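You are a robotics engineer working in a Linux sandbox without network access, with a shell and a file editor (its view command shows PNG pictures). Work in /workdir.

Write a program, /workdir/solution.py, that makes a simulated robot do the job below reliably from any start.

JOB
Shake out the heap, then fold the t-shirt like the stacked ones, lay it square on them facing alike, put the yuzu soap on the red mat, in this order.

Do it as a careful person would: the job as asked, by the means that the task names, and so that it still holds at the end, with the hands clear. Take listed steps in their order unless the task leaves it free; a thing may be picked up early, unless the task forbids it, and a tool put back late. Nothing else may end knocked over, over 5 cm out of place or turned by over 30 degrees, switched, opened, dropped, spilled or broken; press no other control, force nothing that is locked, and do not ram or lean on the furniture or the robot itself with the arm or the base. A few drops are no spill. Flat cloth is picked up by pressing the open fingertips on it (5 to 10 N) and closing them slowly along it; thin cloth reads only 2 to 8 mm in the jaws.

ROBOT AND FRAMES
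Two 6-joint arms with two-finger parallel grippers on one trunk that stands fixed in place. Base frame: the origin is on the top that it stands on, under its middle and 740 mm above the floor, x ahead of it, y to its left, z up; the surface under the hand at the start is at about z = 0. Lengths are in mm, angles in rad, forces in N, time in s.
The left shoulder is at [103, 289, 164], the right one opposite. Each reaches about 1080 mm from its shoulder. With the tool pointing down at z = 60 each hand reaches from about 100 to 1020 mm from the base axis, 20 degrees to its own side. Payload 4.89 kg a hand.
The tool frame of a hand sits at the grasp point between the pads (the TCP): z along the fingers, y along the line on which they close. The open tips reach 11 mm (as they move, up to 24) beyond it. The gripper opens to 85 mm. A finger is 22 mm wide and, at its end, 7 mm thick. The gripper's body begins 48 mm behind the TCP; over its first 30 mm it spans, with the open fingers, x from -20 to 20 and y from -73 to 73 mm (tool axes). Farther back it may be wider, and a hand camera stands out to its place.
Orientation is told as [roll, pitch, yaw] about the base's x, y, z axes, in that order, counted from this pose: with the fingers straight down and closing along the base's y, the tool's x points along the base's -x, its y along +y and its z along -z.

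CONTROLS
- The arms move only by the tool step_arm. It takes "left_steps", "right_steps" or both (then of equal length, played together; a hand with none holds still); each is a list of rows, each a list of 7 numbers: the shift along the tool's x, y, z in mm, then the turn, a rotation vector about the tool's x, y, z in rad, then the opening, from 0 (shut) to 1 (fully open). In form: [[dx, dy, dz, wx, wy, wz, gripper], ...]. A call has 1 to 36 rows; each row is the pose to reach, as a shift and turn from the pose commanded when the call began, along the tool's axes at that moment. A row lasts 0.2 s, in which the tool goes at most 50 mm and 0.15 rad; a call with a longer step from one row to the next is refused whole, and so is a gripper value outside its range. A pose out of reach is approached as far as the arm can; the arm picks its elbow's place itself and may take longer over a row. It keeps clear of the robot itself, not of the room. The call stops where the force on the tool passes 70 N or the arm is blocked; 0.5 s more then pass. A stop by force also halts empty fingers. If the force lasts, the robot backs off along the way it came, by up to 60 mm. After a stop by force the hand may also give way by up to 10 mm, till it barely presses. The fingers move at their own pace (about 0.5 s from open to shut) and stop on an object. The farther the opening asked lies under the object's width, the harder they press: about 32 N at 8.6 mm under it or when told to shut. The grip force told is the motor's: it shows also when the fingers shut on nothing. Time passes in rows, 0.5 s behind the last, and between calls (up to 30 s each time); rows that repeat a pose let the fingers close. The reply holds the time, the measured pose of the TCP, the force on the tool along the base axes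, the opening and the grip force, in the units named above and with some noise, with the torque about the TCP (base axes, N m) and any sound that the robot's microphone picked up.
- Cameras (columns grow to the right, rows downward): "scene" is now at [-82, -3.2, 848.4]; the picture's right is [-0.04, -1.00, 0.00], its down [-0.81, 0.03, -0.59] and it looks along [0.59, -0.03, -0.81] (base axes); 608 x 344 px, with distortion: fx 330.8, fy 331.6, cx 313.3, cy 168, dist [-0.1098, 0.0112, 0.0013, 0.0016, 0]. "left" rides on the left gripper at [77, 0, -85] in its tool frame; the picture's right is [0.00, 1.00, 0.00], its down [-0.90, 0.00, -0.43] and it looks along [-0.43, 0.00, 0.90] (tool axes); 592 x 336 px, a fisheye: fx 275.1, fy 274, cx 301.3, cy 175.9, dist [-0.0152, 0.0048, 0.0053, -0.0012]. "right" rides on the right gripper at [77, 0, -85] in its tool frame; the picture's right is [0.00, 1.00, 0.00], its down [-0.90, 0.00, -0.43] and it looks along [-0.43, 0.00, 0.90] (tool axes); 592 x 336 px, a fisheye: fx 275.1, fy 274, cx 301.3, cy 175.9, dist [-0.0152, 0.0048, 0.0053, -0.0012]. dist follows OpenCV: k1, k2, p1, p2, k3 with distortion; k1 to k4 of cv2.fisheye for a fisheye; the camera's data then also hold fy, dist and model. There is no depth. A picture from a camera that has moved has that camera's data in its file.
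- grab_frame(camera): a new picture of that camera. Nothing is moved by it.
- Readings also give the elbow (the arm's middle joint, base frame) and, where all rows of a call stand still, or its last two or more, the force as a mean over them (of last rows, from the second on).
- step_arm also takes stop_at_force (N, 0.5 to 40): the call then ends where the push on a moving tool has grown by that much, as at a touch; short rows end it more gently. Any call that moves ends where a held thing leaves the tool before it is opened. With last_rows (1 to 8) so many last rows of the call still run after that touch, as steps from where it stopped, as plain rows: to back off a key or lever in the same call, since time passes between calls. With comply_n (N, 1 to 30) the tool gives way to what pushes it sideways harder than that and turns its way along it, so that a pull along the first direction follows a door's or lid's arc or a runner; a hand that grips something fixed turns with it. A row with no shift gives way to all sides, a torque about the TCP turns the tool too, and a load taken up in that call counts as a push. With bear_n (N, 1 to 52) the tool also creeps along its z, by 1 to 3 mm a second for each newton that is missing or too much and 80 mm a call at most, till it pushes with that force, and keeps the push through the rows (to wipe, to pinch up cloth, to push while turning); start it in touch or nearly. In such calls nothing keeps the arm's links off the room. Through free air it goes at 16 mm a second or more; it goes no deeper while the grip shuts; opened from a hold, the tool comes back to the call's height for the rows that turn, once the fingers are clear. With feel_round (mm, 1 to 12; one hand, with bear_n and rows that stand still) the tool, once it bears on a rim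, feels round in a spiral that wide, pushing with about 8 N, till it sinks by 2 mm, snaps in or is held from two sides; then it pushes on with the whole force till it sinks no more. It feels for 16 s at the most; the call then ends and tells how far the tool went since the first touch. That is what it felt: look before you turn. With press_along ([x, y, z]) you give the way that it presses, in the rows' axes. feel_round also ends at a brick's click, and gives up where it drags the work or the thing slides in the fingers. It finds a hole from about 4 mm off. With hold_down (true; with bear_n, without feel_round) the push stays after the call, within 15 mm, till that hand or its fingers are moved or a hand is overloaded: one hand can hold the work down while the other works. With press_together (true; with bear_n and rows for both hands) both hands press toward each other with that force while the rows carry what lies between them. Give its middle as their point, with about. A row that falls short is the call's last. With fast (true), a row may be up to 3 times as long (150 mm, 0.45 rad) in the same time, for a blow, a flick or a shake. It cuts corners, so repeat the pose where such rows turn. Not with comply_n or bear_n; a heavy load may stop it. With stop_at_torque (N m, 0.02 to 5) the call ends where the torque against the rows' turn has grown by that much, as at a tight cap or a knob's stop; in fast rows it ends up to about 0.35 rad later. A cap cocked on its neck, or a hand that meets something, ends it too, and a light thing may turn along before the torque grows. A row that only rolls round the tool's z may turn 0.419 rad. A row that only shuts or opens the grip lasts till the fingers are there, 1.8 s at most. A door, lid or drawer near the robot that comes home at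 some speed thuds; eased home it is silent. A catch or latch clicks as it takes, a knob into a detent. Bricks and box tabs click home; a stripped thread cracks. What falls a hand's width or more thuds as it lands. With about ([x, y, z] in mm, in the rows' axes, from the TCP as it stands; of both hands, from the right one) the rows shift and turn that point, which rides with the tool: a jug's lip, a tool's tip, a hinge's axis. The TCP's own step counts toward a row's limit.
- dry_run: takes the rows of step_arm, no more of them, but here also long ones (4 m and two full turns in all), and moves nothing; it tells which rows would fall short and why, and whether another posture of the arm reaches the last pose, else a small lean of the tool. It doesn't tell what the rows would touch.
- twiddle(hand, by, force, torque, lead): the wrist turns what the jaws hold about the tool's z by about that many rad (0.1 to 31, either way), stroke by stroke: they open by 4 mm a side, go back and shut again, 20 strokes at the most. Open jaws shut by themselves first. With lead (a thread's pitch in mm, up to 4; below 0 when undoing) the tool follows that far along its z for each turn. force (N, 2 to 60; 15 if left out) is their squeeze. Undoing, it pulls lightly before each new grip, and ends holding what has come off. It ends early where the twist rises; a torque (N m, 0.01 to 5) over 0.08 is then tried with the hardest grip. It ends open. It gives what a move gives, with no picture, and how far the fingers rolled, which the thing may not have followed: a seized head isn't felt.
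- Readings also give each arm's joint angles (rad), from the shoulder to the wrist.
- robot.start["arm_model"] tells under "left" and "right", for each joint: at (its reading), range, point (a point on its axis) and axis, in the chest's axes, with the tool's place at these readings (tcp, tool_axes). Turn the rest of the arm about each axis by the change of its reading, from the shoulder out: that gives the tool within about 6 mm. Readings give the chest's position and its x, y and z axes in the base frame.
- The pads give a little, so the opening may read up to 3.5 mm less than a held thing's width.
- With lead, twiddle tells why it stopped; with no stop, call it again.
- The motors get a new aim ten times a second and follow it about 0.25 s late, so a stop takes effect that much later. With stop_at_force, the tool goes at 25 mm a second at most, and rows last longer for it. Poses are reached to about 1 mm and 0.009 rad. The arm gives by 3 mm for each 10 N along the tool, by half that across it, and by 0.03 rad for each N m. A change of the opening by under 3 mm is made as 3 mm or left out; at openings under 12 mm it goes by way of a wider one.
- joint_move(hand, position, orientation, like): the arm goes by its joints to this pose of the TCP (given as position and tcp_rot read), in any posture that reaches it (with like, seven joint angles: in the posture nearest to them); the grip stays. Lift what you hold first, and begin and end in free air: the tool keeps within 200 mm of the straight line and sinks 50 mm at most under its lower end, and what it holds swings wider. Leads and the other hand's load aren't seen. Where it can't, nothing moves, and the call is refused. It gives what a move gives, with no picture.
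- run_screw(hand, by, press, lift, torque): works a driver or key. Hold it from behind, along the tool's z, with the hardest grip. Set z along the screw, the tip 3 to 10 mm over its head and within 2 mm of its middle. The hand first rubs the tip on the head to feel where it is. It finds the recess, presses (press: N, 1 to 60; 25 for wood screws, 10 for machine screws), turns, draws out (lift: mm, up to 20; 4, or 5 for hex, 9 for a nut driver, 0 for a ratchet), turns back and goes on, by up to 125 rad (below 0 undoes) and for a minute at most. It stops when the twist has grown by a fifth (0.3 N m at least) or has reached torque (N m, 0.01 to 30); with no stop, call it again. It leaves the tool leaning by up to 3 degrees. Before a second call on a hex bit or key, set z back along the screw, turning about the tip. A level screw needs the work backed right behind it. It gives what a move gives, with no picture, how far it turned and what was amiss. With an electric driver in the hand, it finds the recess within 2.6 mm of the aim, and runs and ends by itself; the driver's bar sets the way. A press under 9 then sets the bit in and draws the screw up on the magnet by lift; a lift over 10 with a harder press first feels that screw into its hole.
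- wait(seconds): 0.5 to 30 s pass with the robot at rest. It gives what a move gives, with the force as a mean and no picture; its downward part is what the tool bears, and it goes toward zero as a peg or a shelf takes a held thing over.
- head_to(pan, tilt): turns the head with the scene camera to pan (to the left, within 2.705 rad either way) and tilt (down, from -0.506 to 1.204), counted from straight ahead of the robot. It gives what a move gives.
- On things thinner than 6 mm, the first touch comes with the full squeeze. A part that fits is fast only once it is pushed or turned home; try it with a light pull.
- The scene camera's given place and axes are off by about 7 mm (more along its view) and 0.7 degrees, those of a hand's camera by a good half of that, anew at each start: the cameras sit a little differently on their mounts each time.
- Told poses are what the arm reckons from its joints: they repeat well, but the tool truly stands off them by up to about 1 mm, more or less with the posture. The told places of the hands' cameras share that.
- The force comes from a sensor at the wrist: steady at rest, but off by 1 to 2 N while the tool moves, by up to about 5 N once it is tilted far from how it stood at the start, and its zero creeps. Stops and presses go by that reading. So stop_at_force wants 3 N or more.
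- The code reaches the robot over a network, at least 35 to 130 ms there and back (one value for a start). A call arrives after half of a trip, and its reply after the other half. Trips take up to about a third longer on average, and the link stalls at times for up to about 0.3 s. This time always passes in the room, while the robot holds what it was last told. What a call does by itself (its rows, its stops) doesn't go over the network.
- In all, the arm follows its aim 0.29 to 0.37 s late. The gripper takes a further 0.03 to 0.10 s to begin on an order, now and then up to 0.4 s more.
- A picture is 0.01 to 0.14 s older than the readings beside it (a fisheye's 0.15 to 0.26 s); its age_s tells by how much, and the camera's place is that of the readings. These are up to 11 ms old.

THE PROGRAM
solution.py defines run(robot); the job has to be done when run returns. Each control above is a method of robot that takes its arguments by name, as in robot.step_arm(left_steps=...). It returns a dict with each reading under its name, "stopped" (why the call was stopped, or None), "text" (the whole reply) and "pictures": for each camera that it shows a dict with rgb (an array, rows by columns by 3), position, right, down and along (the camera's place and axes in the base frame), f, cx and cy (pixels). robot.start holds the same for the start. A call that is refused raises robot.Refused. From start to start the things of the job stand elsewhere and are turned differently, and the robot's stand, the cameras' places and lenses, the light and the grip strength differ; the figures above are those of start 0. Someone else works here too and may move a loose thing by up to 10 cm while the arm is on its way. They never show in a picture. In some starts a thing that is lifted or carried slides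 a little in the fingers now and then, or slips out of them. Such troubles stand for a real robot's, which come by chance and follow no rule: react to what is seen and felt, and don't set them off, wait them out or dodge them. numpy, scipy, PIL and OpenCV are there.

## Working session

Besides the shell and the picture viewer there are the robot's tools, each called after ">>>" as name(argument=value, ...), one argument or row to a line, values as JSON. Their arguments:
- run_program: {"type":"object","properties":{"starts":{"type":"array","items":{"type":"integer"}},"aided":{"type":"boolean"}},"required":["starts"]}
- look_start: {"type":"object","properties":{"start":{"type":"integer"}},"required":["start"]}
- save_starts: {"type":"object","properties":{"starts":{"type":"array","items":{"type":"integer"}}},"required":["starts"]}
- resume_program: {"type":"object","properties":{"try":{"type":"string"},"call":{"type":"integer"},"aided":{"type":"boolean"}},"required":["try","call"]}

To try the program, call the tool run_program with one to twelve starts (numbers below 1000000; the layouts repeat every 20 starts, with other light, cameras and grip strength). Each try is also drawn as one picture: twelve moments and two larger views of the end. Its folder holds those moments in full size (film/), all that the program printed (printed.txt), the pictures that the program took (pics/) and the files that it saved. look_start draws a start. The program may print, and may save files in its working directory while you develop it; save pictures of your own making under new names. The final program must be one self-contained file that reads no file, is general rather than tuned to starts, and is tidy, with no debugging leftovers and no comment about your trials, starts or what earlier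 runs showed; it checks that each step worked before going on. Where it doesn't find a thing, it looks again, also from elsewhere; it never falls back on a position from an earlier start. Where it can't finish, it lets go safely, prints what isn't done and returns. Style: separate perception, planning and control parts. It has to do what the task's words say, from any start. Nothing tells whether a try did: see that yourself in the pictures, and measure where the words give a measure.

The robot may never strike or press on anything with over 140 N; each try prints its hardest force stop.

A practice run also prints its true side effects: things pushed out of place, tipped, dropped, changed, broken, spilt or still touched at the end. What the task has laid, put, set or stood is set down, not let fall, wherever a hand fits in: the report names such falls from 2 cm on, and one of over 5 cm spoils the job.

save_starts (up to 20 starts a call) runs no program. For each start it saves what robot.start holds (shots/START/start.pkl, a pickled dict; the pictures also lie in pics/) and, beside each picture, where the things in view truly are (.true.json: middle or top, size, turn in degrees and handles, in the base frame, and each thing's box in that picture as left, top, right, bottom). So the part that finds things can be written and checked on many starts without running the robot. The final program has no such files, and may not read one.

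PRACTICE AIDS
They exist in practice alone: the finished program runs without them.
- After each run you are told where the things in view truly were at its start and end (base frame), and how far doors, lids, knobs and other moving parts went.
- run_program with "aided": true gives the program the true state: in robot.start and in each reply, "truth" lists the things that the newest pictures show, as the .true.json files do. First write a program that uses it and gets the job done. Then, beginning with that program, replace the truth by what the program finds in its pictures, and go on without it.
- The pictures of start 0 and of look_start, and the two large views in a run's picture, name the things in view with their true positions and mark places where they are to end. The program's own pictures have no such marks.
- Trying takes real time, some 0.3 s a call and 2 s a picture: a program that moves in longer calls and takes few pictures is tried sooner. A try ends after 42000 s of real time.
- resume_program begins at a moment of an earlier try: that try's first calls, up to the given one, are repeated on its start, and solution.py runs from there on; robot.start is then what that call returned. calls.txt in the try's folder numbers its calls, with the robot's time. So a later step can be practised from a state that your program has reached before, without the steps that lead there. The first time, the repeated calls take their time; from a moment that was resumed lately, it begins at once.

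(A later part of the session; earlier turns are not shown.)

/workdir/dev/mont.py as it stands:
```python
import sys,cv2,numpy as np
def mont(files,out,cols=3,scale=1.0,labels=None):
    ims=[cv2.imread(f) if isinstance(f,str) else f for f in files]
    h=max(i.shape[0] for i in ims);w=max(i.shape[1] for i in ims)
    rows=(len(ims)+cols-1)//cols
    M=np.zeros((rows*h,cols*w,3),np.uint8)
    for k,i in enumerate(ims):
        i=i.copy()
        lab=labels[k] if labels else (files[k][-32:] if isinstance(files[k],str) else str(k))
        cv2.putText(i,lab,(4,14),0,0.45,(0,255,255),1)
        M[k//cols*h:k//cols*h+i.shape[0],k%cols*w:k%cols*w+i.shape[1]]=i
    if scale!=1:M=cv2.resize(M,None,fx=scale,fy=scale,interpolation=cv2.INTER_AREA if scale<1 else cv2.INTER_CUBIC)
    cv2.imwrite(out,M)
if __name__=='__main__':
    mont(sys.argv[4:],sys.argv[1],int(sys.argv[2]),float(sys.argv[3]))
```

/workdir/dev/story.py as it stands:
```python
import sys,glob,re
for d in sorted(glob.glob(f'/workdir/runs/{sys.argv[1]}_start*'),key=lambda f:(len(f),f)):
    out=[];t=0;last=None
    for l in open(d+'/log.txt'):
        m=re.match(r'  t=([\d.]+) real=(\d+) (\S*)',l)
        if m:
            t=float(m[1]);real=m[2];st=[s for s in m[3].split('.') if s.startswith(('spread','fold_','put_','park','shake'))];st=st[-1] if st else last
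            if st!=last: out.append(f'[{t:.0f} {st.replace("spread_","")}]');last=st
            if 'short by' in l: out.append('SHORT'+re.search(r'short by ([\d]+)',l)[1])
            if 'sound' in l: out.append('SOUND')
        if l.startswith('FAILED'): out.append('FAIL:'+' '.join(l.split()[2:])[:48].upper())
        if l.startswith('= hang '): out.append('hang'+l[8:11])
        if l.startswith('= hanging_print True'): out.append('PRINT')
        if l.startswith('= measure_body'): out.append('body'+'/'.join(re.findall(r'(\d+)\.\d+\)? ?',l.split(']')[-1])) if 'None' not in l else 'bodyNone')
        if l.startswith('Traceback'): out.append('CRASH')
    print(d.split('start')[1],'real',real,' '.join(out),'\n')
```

```bash
cd /workdir/dev; set -f; python3 story.py 007; set +f; ls ../runs/007_start9 | grep put_on; ls ../runs/007_start9 | tail -30; set -f; python3 pv.py a.png 4 0.8 '007_start9/*put_on_stack*' '007_start9/*check*' '007_start9/*end_scene'; python3 pv.py b.png 4 0.8 '007_start18/*put_on_stack*' '007_start18/*check*' '007_start18/*end_scene'
```

```text
8 real 5399 [4 park_soap] [31 shake_out] [34 across] hang511 [88 by_sleeves] [91 across] hang429 [131 by_sleeves] [133 shake_out] [134 across] hang425 [186 by_sleeves] [188 shake_out] [189 across] hang425 [240 by_sleeves] [243 across] hang502 FAIL:SHIRT DID NOT COME RIGHT 

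9 real 5007 [4 park_soap] [33 shake_out] [36 across] hang507 [88 by_sleeves] [90 across] hang533 [127 by_sleeves] hang472 [157 by_hem] hang335 [180 fold_sides] body474/340/2 [211 fold_in_half] body476/207/37 [241 put_on_stack] body237/222/5 [271 put_soap_on_mat] 

10 real 4806 [6 park_soap] [32 shake_out] [34 across] hang441 [85 by_sleeves] [86 across] hang571 [124 by_sleeves] hang508 [154 by_hem] hang329 [178 fold_sides] body478/340/10 [208 fold_in_half] body479/217/10 [225 put_on_stack] body247/227/10 FAIL:NO SQUARELY FOLDED SHIRT SHOWS ON TOP OF THE STA [258 put_soap_on_mat] 

11 real 5047 [5 park_soap] [32 shake_out] [34 across] hang534 [87 by_sleeves] hang515 [113 by_hem] hang341 [138 fold_sides] body468/330/5 SHORT7 FAIL:A HAND DID NOT GET WHERE IT WAS SENT [167 put_down] [171 shake_out] [175 across] hang529 [229 by_sleeves] [231 shake_out] [232 across] hang403 FAIL:SHIRT DID NOT COME RIGHT 

12 real 4928 [6 park_soap] [33 shake_out] [35 across] hang420 [89 by_sleeves] [92 across] hang452 [132 by_sleeves] [134 across] hang557 [175 by_sleeves] hang507 [205 by_hem] hang332 [229 fold_sides] body472/340/2 [261 fold_in_half] body475/222/5 FAIL:SHIRT DID NOT COME RIGHT 

13 real 5265 [4 park_soap] [30 shake_out] [32 across] hang524 [87 by_sleeves] [89 shake_out] [92 across] hang528 [146 by_sleeves] [149 across] hang522 [190 by_sleeves] [191 across] hang508 [230 by_sleeves] [231 shake_out] [233 across] hang564 FAIL:SHIRT DID NOT COME RIGHT 

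14 real 4829 [4 park_soap] FAIL:STOPPED IN ROW 14 (LEFT HAND): THE FORCE ON THE  [41 shake_out] [43 across] hang473 [95 by_sleeves] hang468 [123 by_hem] hang368 [149 fold_sides] body421/384/50 [151 by_hem] hang405 FAIL:THE SHIRT DOES NOT COME FLAT BY ITS HEM [164 put_down] [173 shake_out] [175 across] hang549 [225 by_sleeves] hang492 [254 by_hem] FAIL:STOPPED IN ROW 1 (LEFT HAND): THE HELD THING LEF [265 put_down] FAIL:SHIRT DID NOT COME RIGHT 

15 real 4654 [4 park_soap] [31 shake_out] [34 across] hang546 [86 by_sleeves] hang491 [116 by_hem] hang332 [141 fold_sides] body480/347/7 SHORT3 FAIL:A HAND DID NOT GET WHERE IT WAS SENT [173 put_down] [177 shake_out] [179 across] hang495 [230 by_sleeves] hang507 [257 by_hem] hang336 FAIL:SHIRT DID NOT COME RIGHT 

16 real 5635 [4 park_soap] [31 shake_out] [32 across] hang511 [82 by_sleeves] hang478 [115 by_hem] hang440 FAIL:THE SHIRT DOES NOT COME FLAT BY ITS HEM [129 put_down] [140 shake_out] [142 across] hang475 [190 by_sleeves] [192 across] hang381 [229 by_sleeves] [232 across] hang408 [271 by_sleeves] [273 across] hang531 FAIL:SHIRT DID NOT COME RIGHT 

17 real 4568 [6 park_soap] [34 shake_out] [37 across] hang533 [90 by_sleeves] [93 across] hang523 [134 by_sleeves] hang496 [161 by_hem] hang338 [186 fold_sides] body485/342/5 [218 fold_in_half] body487/222/4 [236 put_on_stack] body243/237/15 FAIL:NO SQUARELY FOLDED SHIRT SHOWS ON TOP OF THE STA [270 put_soap_on_mat] 

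18 real 4852 [6 park_soap] [34 shake_out] [37 across] hang460 [90 by_sleeves] [92 across] hang487 [134 by_sleeves] hang534 [164 by_hem] hang346 [188 fold_sides] body476/340/2 [221 fold_in_half] body477/220/10 [252 put_on_stack] body232/235/14 SHORT7 FAIL:A HAND DID NOT GET WHERE IT WAS SENT [276 put_down] FAIL:SHIRT DID NOT COME RIGHT 

19 real 4648 [5 park_soap] FAIL:STOPPED IN ROW 30 (LEFT HAND): THE HELD THING LE [48 shake_out] [51 across] hang517 [100 by_sleeves] hang518 [128 by_hem] hang335 [150 fold_sides] body483/345/2 [181 fold_in_half] body487/227/9 SHORT3 FAIL:A HAND DID NOT GET WHERE IT WAS SENT [196 put_down] [200 shake_out] [201 across] hang479 [250 by_sleeves] hang496 FAIL:SHIRT DID NOT COME RIGHT 

d062_put_on_stack.look_at_shirt_scene.pkl
d063_put_on_stack.look_at_stack_right.pkl
d064_put_on_stack.pinch_left.pkl
d065_put_on_stack.pinch_right.pkl
d066_put_on_stack+held_left.pkl
d067_put_on_stack+held_right.pkl
d068_put_on_stack+up_scene.pkl
d069_put_on_stack+up_right.pkl
d070_put_on_stack+down_scene.pkl
d071_put_on_stack+down_left.pkl
d072_put_on_stack+down_right.pkl
d057_fold_in_half.fold+held_left.pkl
d058_fold_in_half.fold+held_right.pkl
d059_fold_in_half.fold+down_scene.pkl
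d060_fold_in_half.fold+down_left.pkl
d061_fold_in_half.fold+down_right.pkl
d062_put_on_stack.look_at_shirt_scene.pkl
d063_put_on_stack.look_at_stack_right.pkl
d064_put_on_stack.pinch_left.pkl
d065_put_on_stack.pinch_right.pkl
d066_put_on_stack+held_left.pkl
d067_put_on_stack+held_right.pkl
d068_put_on_stack+up_scene.pkl
d069_put_on_stack+up_right.pkl
d070_put_on_stack+down_scene.pkl
d071_put_on_stack+down_left.pkl
d072_put_on_stack+down_right.pkl
d073_check_stack.look_at_stack_right.pkl
d074_put_soap_on_mat.move_soap.search_soap_right.pkl
d075_put_soap_on_mat.move_soap.mat_right.pkl
d076_put_soap_on_mat.move_soap.take_soap_right.pkl
d077_put_soap_on_mat.move_soap.take_soap_right.pkl
d078_put_soap_on_mat.move_soap.search_soap_right.pkl
d079_put_soap_on_mat.move_soap.mat_right.pkl
d080_+end_scene.pkl
film
film.png
log.txt
pics
printed.txt
solution.py
```

View /workdir/dev/a.png

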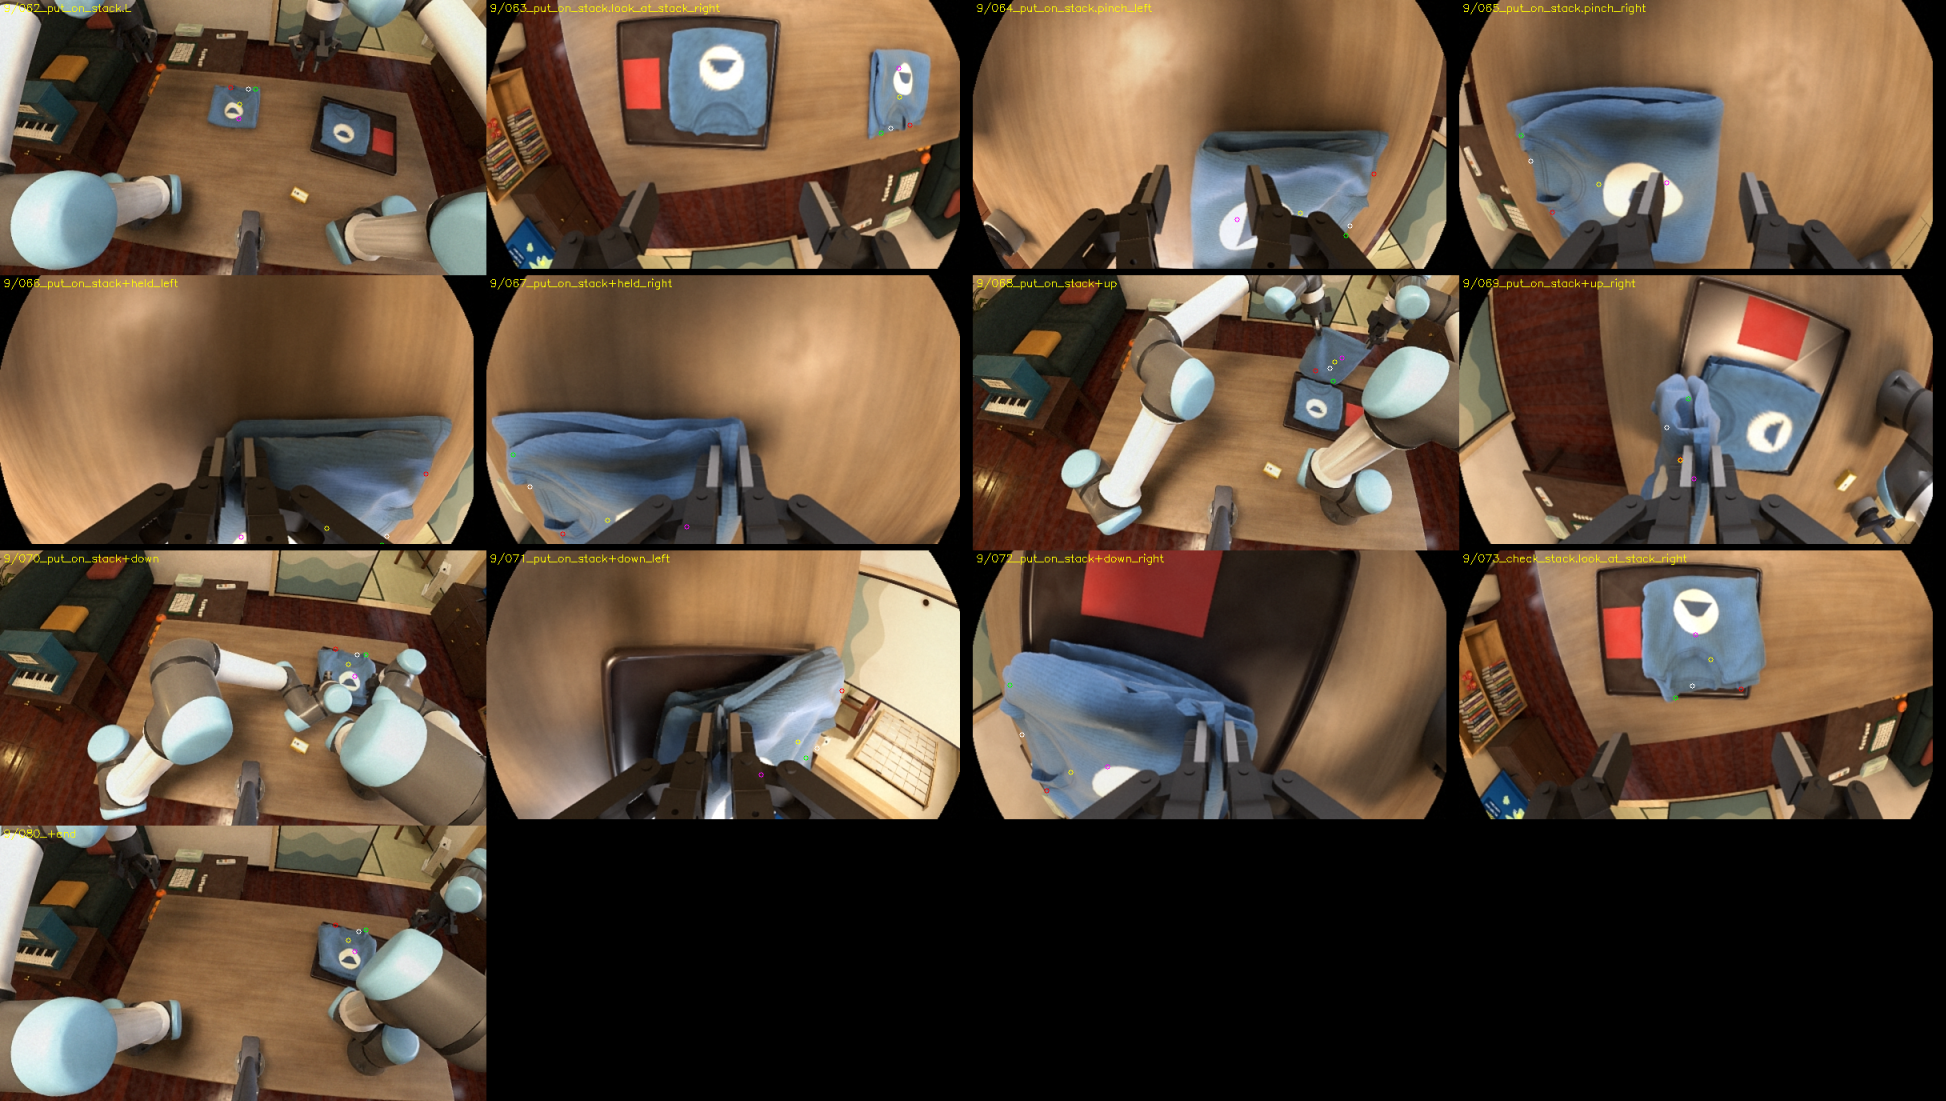

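View /workdir/dev/b.png

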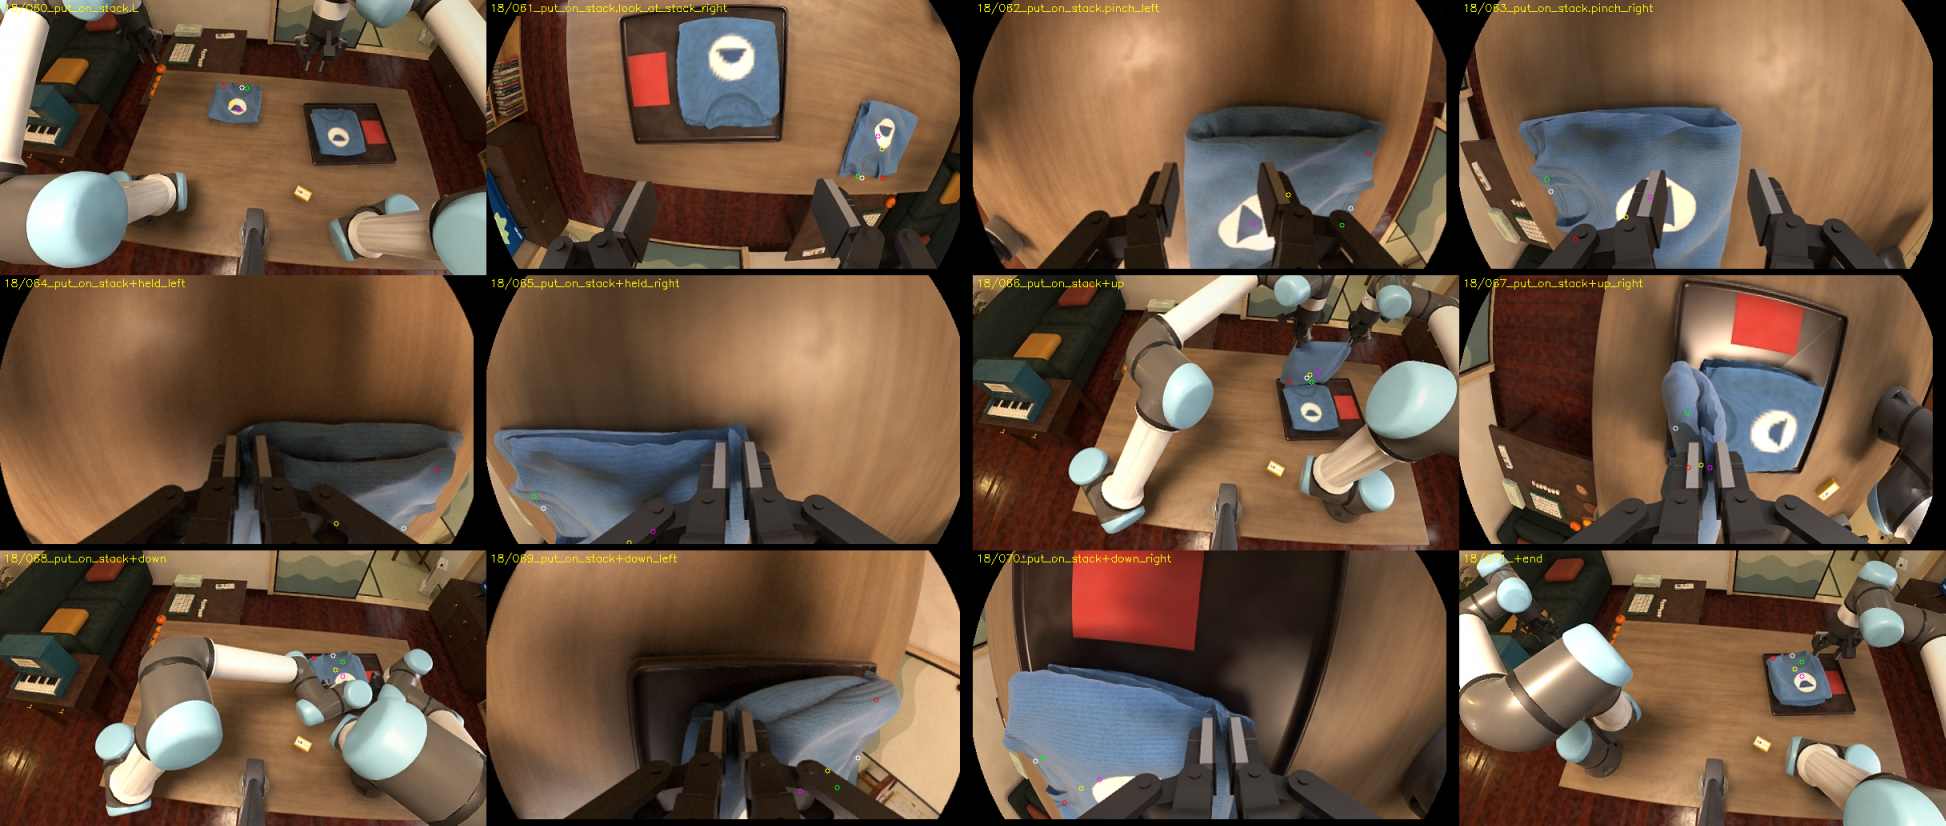

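```bash
cd /workdir/dev; set -f; python3 pv.py a.png 4 0.8 '007_start17/*fold_in_half*+*' '007_start17/*put_on_stack*' '007_start17/*check*' '007_start17/*end_scene'; python3 pv.py b.png 4 0.8 '007_start10/*fold_in_half*+*' '007_start10/*put_on_stack*' '007_start10/*check*' '007_start10/*end_scene'; grep -h "put_on_stack" ../runs/007_start{9,18,17,10}/log.txt | grep -v PIC | cut -c1-200
```

```text
  t=241.2 real=4254 put_on_stack.look_at_shirt l:[401. 339. 425.] F[ 0.  0. -0.] w29.5 r:[ 400. -130.  421.] F[0. 0. 1.] w30.0 
  t=243.3 real=4260 put_on_stack.look_at_stack l:[401. 339. 424.] F[ 1. -0. -0.] w29.5 r:[ 462. -358.  400.] F[ 0.  0. -0.] w85.2 
  t=245.5 real=4266 put_on_stack.pinch l:[466. 231. 191.] F[0. 0. 0.] w46.3 r:[455.  46. 190.] F[-0.  1.  0.] w46.3 
  t=247.1 real=4269 put_on_stack.pinch l:[466. 232. 111.] F[ 0. -0.  0.] w46.3 r:[456.  46. 110.] F[0. 0. 0.] w46.3 
  t=248.6 real=4300 put_on_stack.pinch l:[479. 208.  29.] F[0. 1. 9.] w47.3 r:[441.  28.  29.] F[0. 1. 8.] w47.3 
  t=251.2 real=4429 put_on_stack.pinch l:[500. 207.  32.] F[-3. -1.  9.] w8.4 r:[464.  27.  32.] F[-2.  0.  8.] w7.9 
  t=254.3 real=4591 put_on_stack l:[703. 205. 230.] F[-0. -0. -1.] w7.9 r:[665.  25. 230.] F[ 0. -0. -1.] w7.7 
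  t=257.8 real=4728 put_on_stack l:[ 600. -303.  305.] F[ 0. -0. -0.] w7.9 r:[ 559. -492.  303.] F[1. 2. 0.] w7.7 
  t=261.8 real=4866 put_on_stack l:[ 389. -267.   80.] F[ 1. -0.  1.] w7.7 r:[ 360. -444.   81.] F[ 3. -1.  2.] w7.2 
  t=264.3 real=4919 put_on_stack l:[ 370. -262.  189.] F[-0.  0. -0.] w30.5 r:[ 329. -437.  188.] F[ 0.  1. -1.] w30.0 
  t=266.7 real=4925 put_on_stack l:[402. 340. 421.] F[ 0. -0. -0.] w30.5 r:[ 400. -129.  420.] F[-0.  0. -0.] w30.0 
  t=252.1 real=4167 put_on_stack.look_at_shirt l:[399. 340. 423.] F[ 0. -1. -0.] w30.2 r:[ 400. -131.  423.] F[ 0. -0. -0.] w29.9 
  t=254.1 real=4171 put_on_stack.look_at_stack l:[399. 340. 423.] F[ 0. -0. -0.] w30.2 r:[ 448. -325.  400.] F[-0.  0. -0.] w85.3 
  t=256.1 real=4175 put_on_stack.pinch l:[494. 238. 191.] F[-0. -0.  0.] w46.1 r:[480.  34. 190.] F[-0.  1.  0.] w46.1 
  t=257.6 real=4178 put_on_stack.pinch l:[495. 238. 111.] F[-0. -1.  0.] w46.1 r:[481.  34. 110.] F[-0.  0.  0.] w46.1 
  t=259.3 real=4195 put_on_stack.pinch l:[476. 238.  28.] F[0. 0. 8.] w46.8 r:[450.  32.  29.] F[ 0. -1.  8.] w46.8 
  t=261.9 real=4300 put_on_stack.pinch l:[497. 237.  31.] F[-3. -1.  7.] w7.2 r:[471.  31.  32.] F[-3.  1.  8.] w6.8 
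  t=265.1 real=4467 put_on_stack l:[692. 230. 224.] F[-1. -1. -1.] w6.8 r:[667.  24. 224.] F[-0.  0. -0.] w6.5 
  t=268.8 real=4622 put_on_stack l:[ 534. -208.  296.] F[-0. -1. -0.] w6.8 r:[ 562. -412.  299.] F[-0.  0. -0.] w6.5 
  t=272.7 real=4768 put_on_stack l:[ 330. -238.   78.] F[2. 0. 2.] w6.8 r:[ 364. -439.   82.] F[ 0. -0.  2.] w6.5 
  t=274.7 real=4833 put_on_stack l:[ 304. -242.   91.] F[1. 0. 1.] w29.9 r:[ 334. -443.   90.] F[ 0. -0.  0.] w29.5  left hand out of reach, approached as far as the arm can: row 4 (row 4: the arm wou
FAILED put_on_stack a hand did not get where it was sent
  t=236.3 real=3811 put_on_stack.look_at_shirt l:[400. 341. 422.] F[ 0. -0. -0.] w29.9 r:[ 399. -130.  423.] F[-0.  0. -0.] w29.9 
  t=238.3 real=3816 put_on_stack.look_at_stack l:[400. 341. 422.] F[0. 0. 0.] w29.9 r:[ 478. -317.  400.] F[-0.  0. -0.] w84.8 
  t=240.2 real=3821 put_on_stack.pinch l:[680. 215. 189.] F[ 0. -0.  0.] w55.9 r:[694.  22. 190.] F[-0.  1. -0.] w55.9 
  t=242.7 real=3825 put_on_stack.pinch l:[680. 216. 109.] F[ 1. -0. -0.] w55.9 r:[694.  22. 110.] F[-1.  1.  0.] w55.9 
  t=244.3 real=3855 put_on_stack.pinch l:[669. 212.  25.] F[1. 1. 4.] w55.9 r:[675.  23.  26.] F[-2. -1.  8.] w57.2 
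  t=246.8 real=3972 put_on_stack.pinch l:[643. 210.  29.] F[3. 0. 7.] w3.6 r:[648.  21.  32.] F[1. 1. 6.] w3.6 
  t=250.0 real=4100 put_on_stack l:[437. 196. 231.] F[ 1. -0.  0.] w3.6 r:[444.   7. 233.] F[-0.  1. -1.] w3.6 
  t=253.4 real=4184 put_on_stack l:[ 315. -266.  303.] F[ 0. -0.  0.] w3.6 r:[ 379. -443.  306.] F[ 1.  1. -0.] w3.6 
  t=257.4 real=4306 put_on_stack l:[ 523. -192.   76.] F[-2. -2. -1.] w3.6 r:[ 585. -367.   77.] F[ 2. -1.  1.] w3.6 
  t=260.1 real=4384 put_on_stack l:[ 541. -186.  186.] F[1. 0. 0.] w29.9 r:[ 603. -360.  187.] F[-0.  0. -0.] w29.9 
  t=262.4 real=4389 put_on_stack l:[397. 337. 421.] F[0. 0. 0.] w29.9 r:[ 400. -131.  420.] F[-0.  0. -0.] w29.9 
  t=225.1 real=3892 put_on_stack.look_at_shirt l:[400. 340. 423.] F[-0. -0. -0.] w29.4 r:[ 400. -130.  423.] F[0. 1. 1.] w30.1 
  t=227.2 real=3897 put_on_stack.look_at_stack l:[400. 339. 423.] F[-0. -0. -0.] w29.4 r:[ 510. -347.  400.] F[0. 0. 1.] w85.1 
  t=229.5 real=3902 put_on_stack.pinch l:[240. 200. 189.] F[0. 0. 0.] w56.0 r:[234.  12. 190.] F[ 0. -0.  1.] w56.0 
  t=231.0 real=3906 put_on_stack.pinch l:[240. 200. 111.] F[0. 0. 1.] w56.0 r:[234.  13. 111.] F[0. 0. 1.] w56.0 
  t=232.5 real=3934 put_on_stack.pinch l:[228. 188.  26.] F[ 1.  2. 11.] w57.0 r:[229.   6.  26.] F[ 1. -1.  8.] w56.3 
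  t=235.0 real=4061 put_on_stack.pinch l:[255. 190.  32.] F[-2.  0.  7.] w3.5 r:[255.   8.  31.] F[-2.  1.  8.] w7.7 
  t=238.1 real=4170 put_on_stack l:[446. 201. 222.] F[-0.  0. -0.] w3.5 r:[447.  19. 221.] F[0. 0. 0.] w4.8 
  t=241.4 real=4253 put_on_stack l:[ 388. -238.  293.] F[0. 0. 0.] w3.5 r:[ 373. -419.  294.] F[0. 0. 0.] w4.8 
  t=245.1 real=4421 put_on_stack l:[ 583. -254.   81.] F[-3.  1.  6.] w3.5 r:[ 577. -432.   81.] F[-2. -1.  5.] w4.8 
  t=247.7 real=4507 put_on_stack l:[ 614. -253.  189.] F[0. 0. 0.] w29.4 r:[ 601. -434.  189.] F[0. 0. 1.] w30.1 
  t=250.3 real=4513 put_on_stack l:[399. 339. 421.] F[-0. -0. -0.] w29.4 r:[ 399. -130.  421.] F[1. 0. 1.] w30.1 
```

View /workdir/dev/a.png

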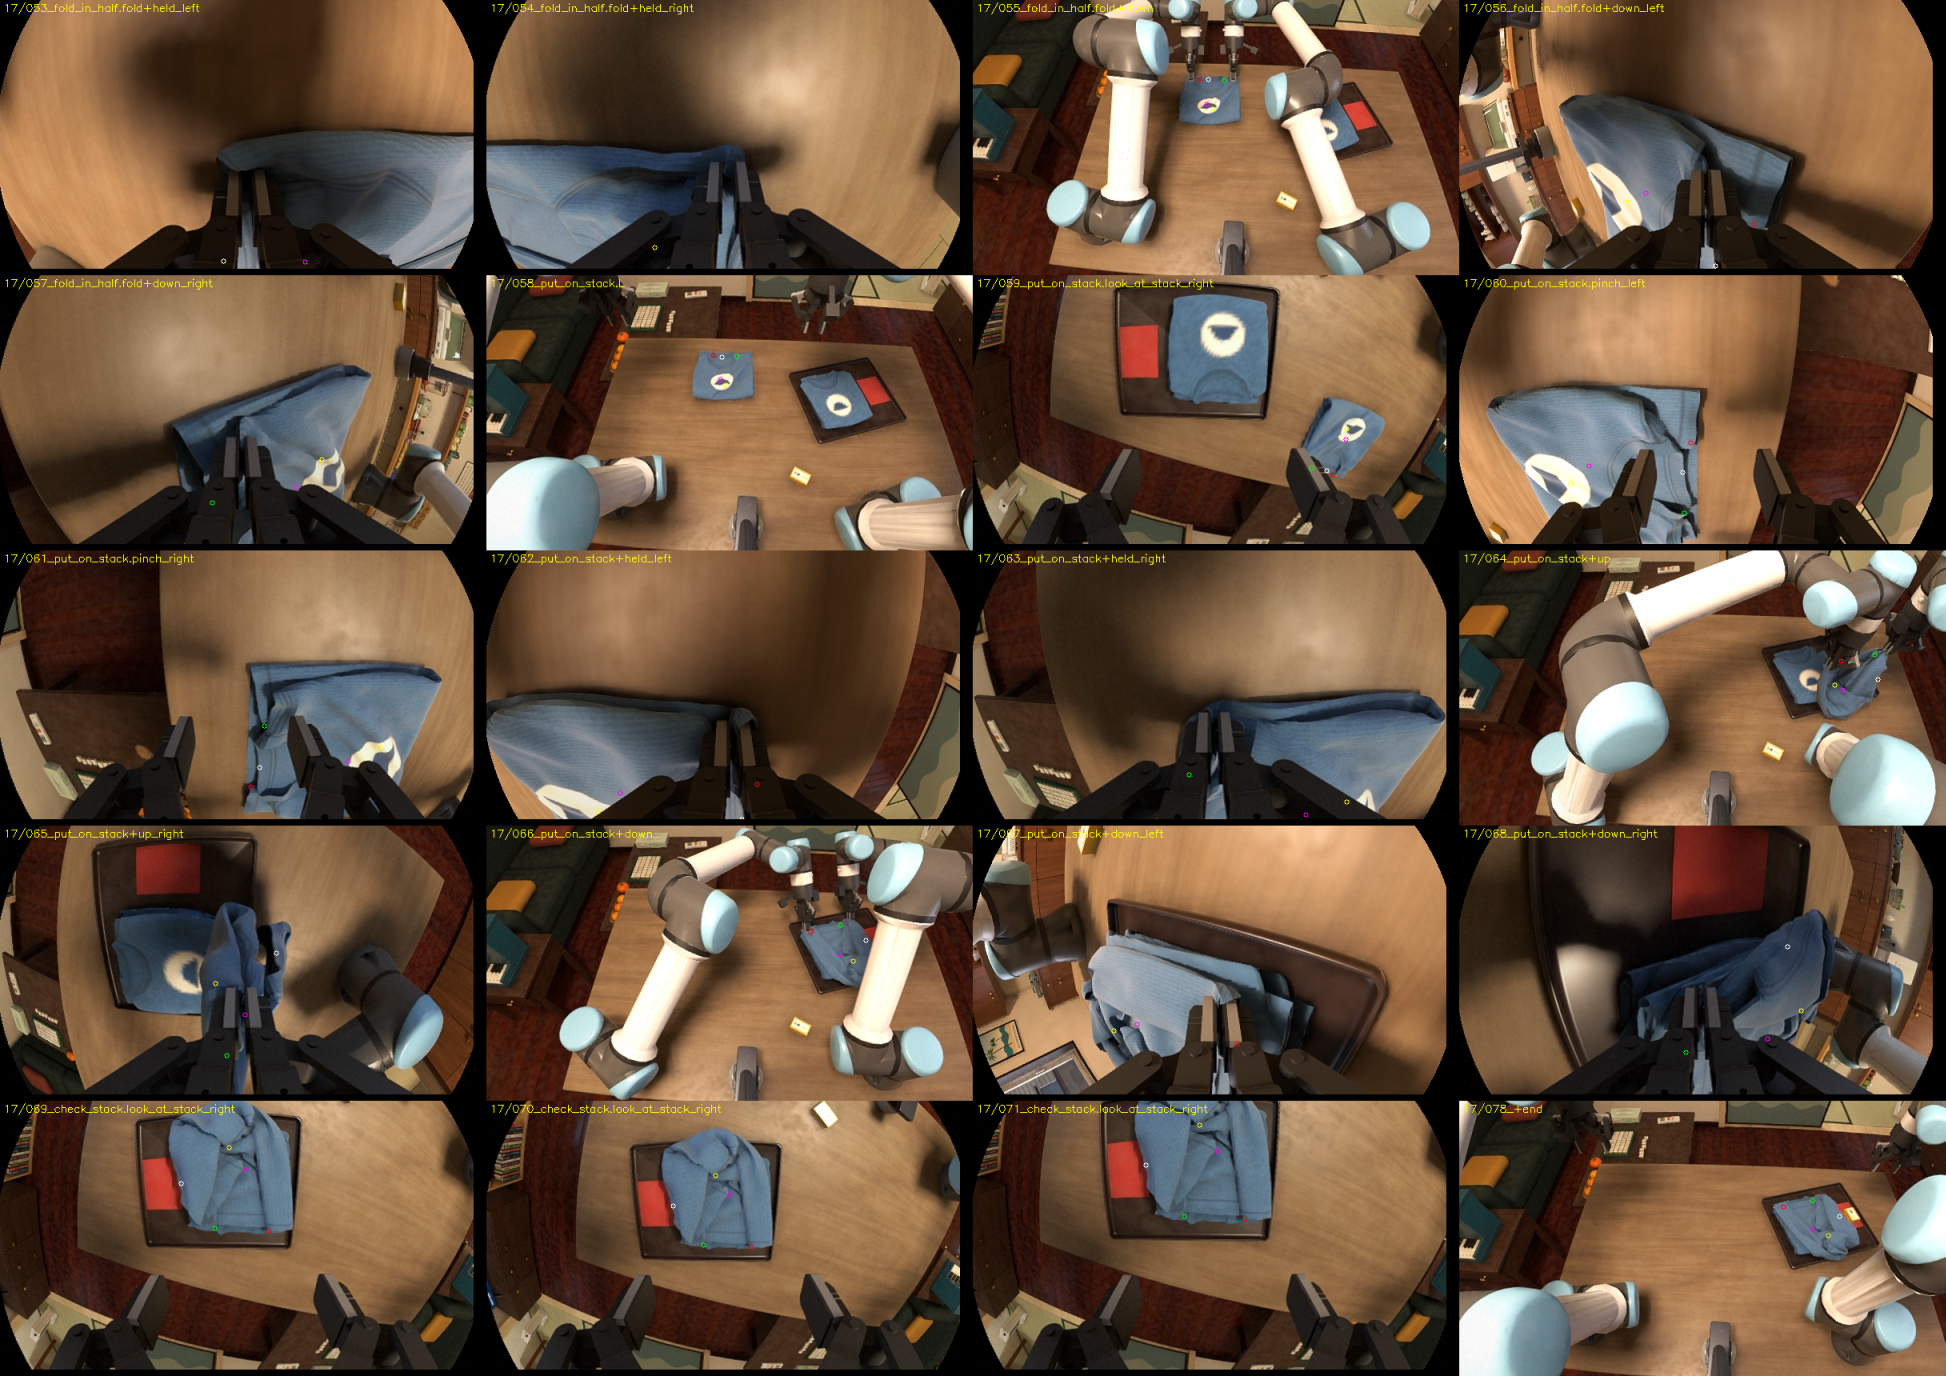

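View /workdir/dev/b.png

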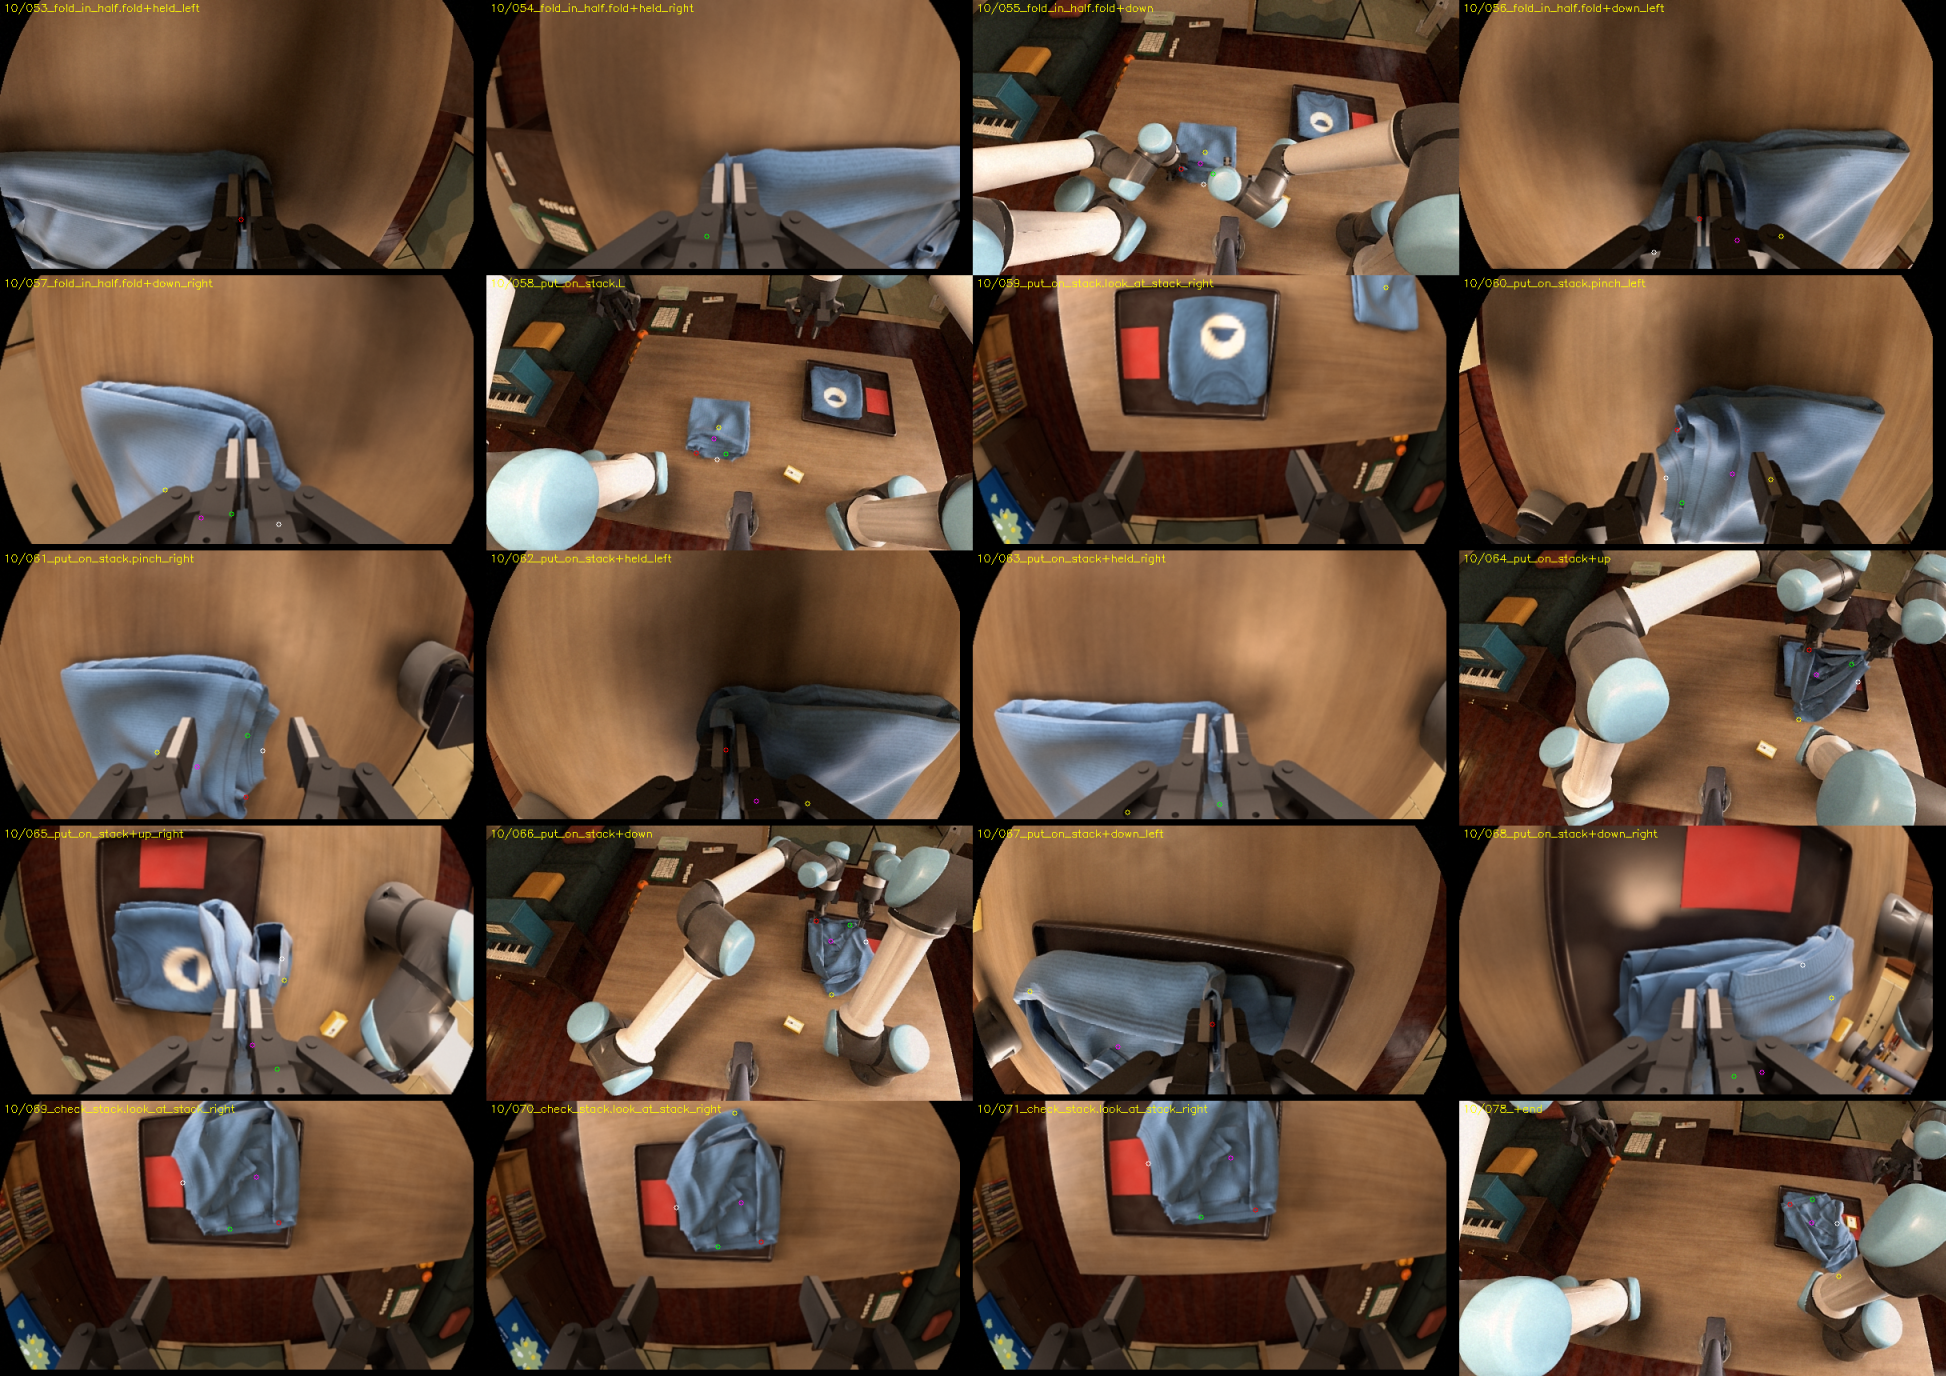

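```bash
cd /workdir/dev; set -f; python3 pv.py a.png 2 1.6 plan:290:-560:650:-180:0.75:55 '007_start9/*put_on_stack.look_at_stack*' '007_start9/*check*' ;  python3 pv.py b.png 2 1.6 plan:270:-520:630:-140:0.75:55 '007_start18/*put_on_stack.look_at_stack*' '007_start18/*end_scene'; set +f; grep TRUTH ../runs/007_start9/log.txt ../runs/007_start18/log.txt; cat ../runs/007_start9/printed.txt; ls ../runs/007_start9/film; grep -A3 "put_on_stack.look_at_shirt" ../runs/007_start9/log.txt | cut -c1-300
```

```text
../runs/007_start9/log.txt:TRUTH {'blue t-shirt': {'name': 'blue t-shirt', 'centre': [465.0, -375.0, 58.0], 'corners': [[603.0, -272.0, 29.0], [375.0, -255.0, 71.0], [343.0, -459.0, 51.0], [594.0, -490.0, 46.0]], 'top_z': 86.0, 'own_corners': [[595.0, -319.0, 64.0], [593.0, -465.0, 47.0], [464.0, -389.0, 51.0], [522.0, -370.0, 52.0]], 'lies_open': 0.31, 'neck': [566.0, -419.0, 64.0]}, 'yuzu soap': {'name': 'yuzu soap', 'centre': [417.0, -555.0, 19.0], 'size': [58.0, 38.0, 24.0], 'yaw': 161.0, 'tilt': 0, 'foot_top_z': [7.0, 31.0]}, 'red mat': {'name': 'red mat', 'top': [427.0, -553.0, 6.0], 'size': [90.0, 120.0], 'yaw': -105.0}, 'folded blue t-shirt3': {'name': 'folded blue t-shirt', 'centre': [466.0, -377.0, 36.0], 'size': [215.0, 244.0, 21.0], 'yaw': -103.0, 'tilt': 0, 'foot_top_z': [26.0, 46.0]}, 'folded blue t-shirt1': {'name': 'folded blue t-shirt', 'centre': [473.0, -393.0, 15.0], 'size': [215.0, 244.0, 21.0], 'yaw': -106.0, 'tilt': 0, 'foot_top_z': [3.0, 27.0]}, 'black guest tray': {'name': 'black guest tray', 'centre': [458.0, -434.0, 10.0], 'size': [360.0, 310.0, 20.0], 'yaw': -105.0, 'tilt': 0, 'foot_top_z': [0.0, 20.0]}, 'empty plastic bottle': {'name': 'empty plastic bottle', 'centre': [889.0, 407.0, -260.0], 'size': [64.0, 62.0, 200.0], 'yaw': -3.0, 'tilt':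 0, 'foot_top_z': [-360.0, -160.0]}}
../runs/007_start18/log.txt:TRUTH {'blue t-shirt': {'name': 'blue t-shirt', 'centre': [446.0, -327.0, 60.0], 'corners': [[533.0, -202.0, 33.0], [323.0, -243.0, 60.0], [362.0, -455.0, 54.0], [566.0, -416.0, 61.0]], 'top_z': 94.0, 'own_corners': [[547.0, -222.0, 54.0], [526.0, -344.0, 71.0], [460.0, -338.0, 57.0], [488.0, -309.0, 62.0]], 'lies_open': 0.3, 'neck': [564.0, -309.0, 61.0]}, 'yuzu soap': {'name': 'yuzu soap', 'centre': [161.0, -170.0, 12.0], 'size': [58.0, 38.0, 24.0], 'yaw': -117.0, 'tilt': 0, 'foot_top_z': [0.0, 24.0]}, 'red mat': {'name': 'red mat', 'top': [466.0, -503.0, 6.0], 'size': [90.0, 120.0], 'yaw': -84.0}, 'folded blue t-shirt3': {'name': 'folded blue t-shirt', 'centre': [441.0, -324.0, 36.0], 'size': [215.0, 244.0, 21.0], 'yaw': -83.0, 'tilt': 0, 'foot_top_z': [26.0, 46.0]}, 'folded blue t-shirt1': {'name': 'folded blue t-shirt', 'centre': [455.0, -325.0, 15.0], 'size': [215.0, 244.0, 21.0], 'yaw': -86.0, 'tilt': 0, 'foot_top_z': [3.0, 27.0]}, 'black guest tray': {'name': 'black guest tray', 'centre': [453.0, -381.0, 10.0], 'size': [360.0, 310.0, 20.0], 'yaw': -84.0, 'tilt': 0, 'foot_top_z': [0.0, 20.0]}, 'empty plastic bottle': {'name': 'empty plastic bottle', 'centre': [874.0, 426.0, -260.0], 'size': [64.0, 62.0, 200.0], 'yaw': -1.0, 'tilt': 0, 'foot_top_z': [-360.0, -160.0]}}
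00_0s.png
01_24s.png
02_49s.png
03_77s.png
04_103s.png
05_136s.png
06_154s.png
07_191s.png
08_222s.png
09_258s.png
10_276s.png
11_291s.png
  t=241.2 real=4254 put_on_stack.look_at_shirt l:[401. 339. 425.] F[ 0.  0. -0.] w29.5 r:[ 400. -130.  421.] F[0. 0. 1.] w30.0 
PIC d062_put_on_stack.look_at_shirt_scene 0.3 [[673.0, 169.0, 7.0], [676.0, 47.0, 6.0], [493.0, 108.0, 4.0], [576.0, 113.0, 5.0]] [665.0, 79.0, 13.0]
= measure_body (([566.83 135.15] [ 1.   -0.01] 237.86 222.54) 5.00)
  t=243.3 real=4260 put_on_stack.look_at_stack l:[401. 339. 424.] F[ 1. -0. -0.] w29.5 r:[ 462. -358.  400.] F[ 0.  0. -0.] w85.2 
PIC d063_put_on_stack.look_at_stack_right
```

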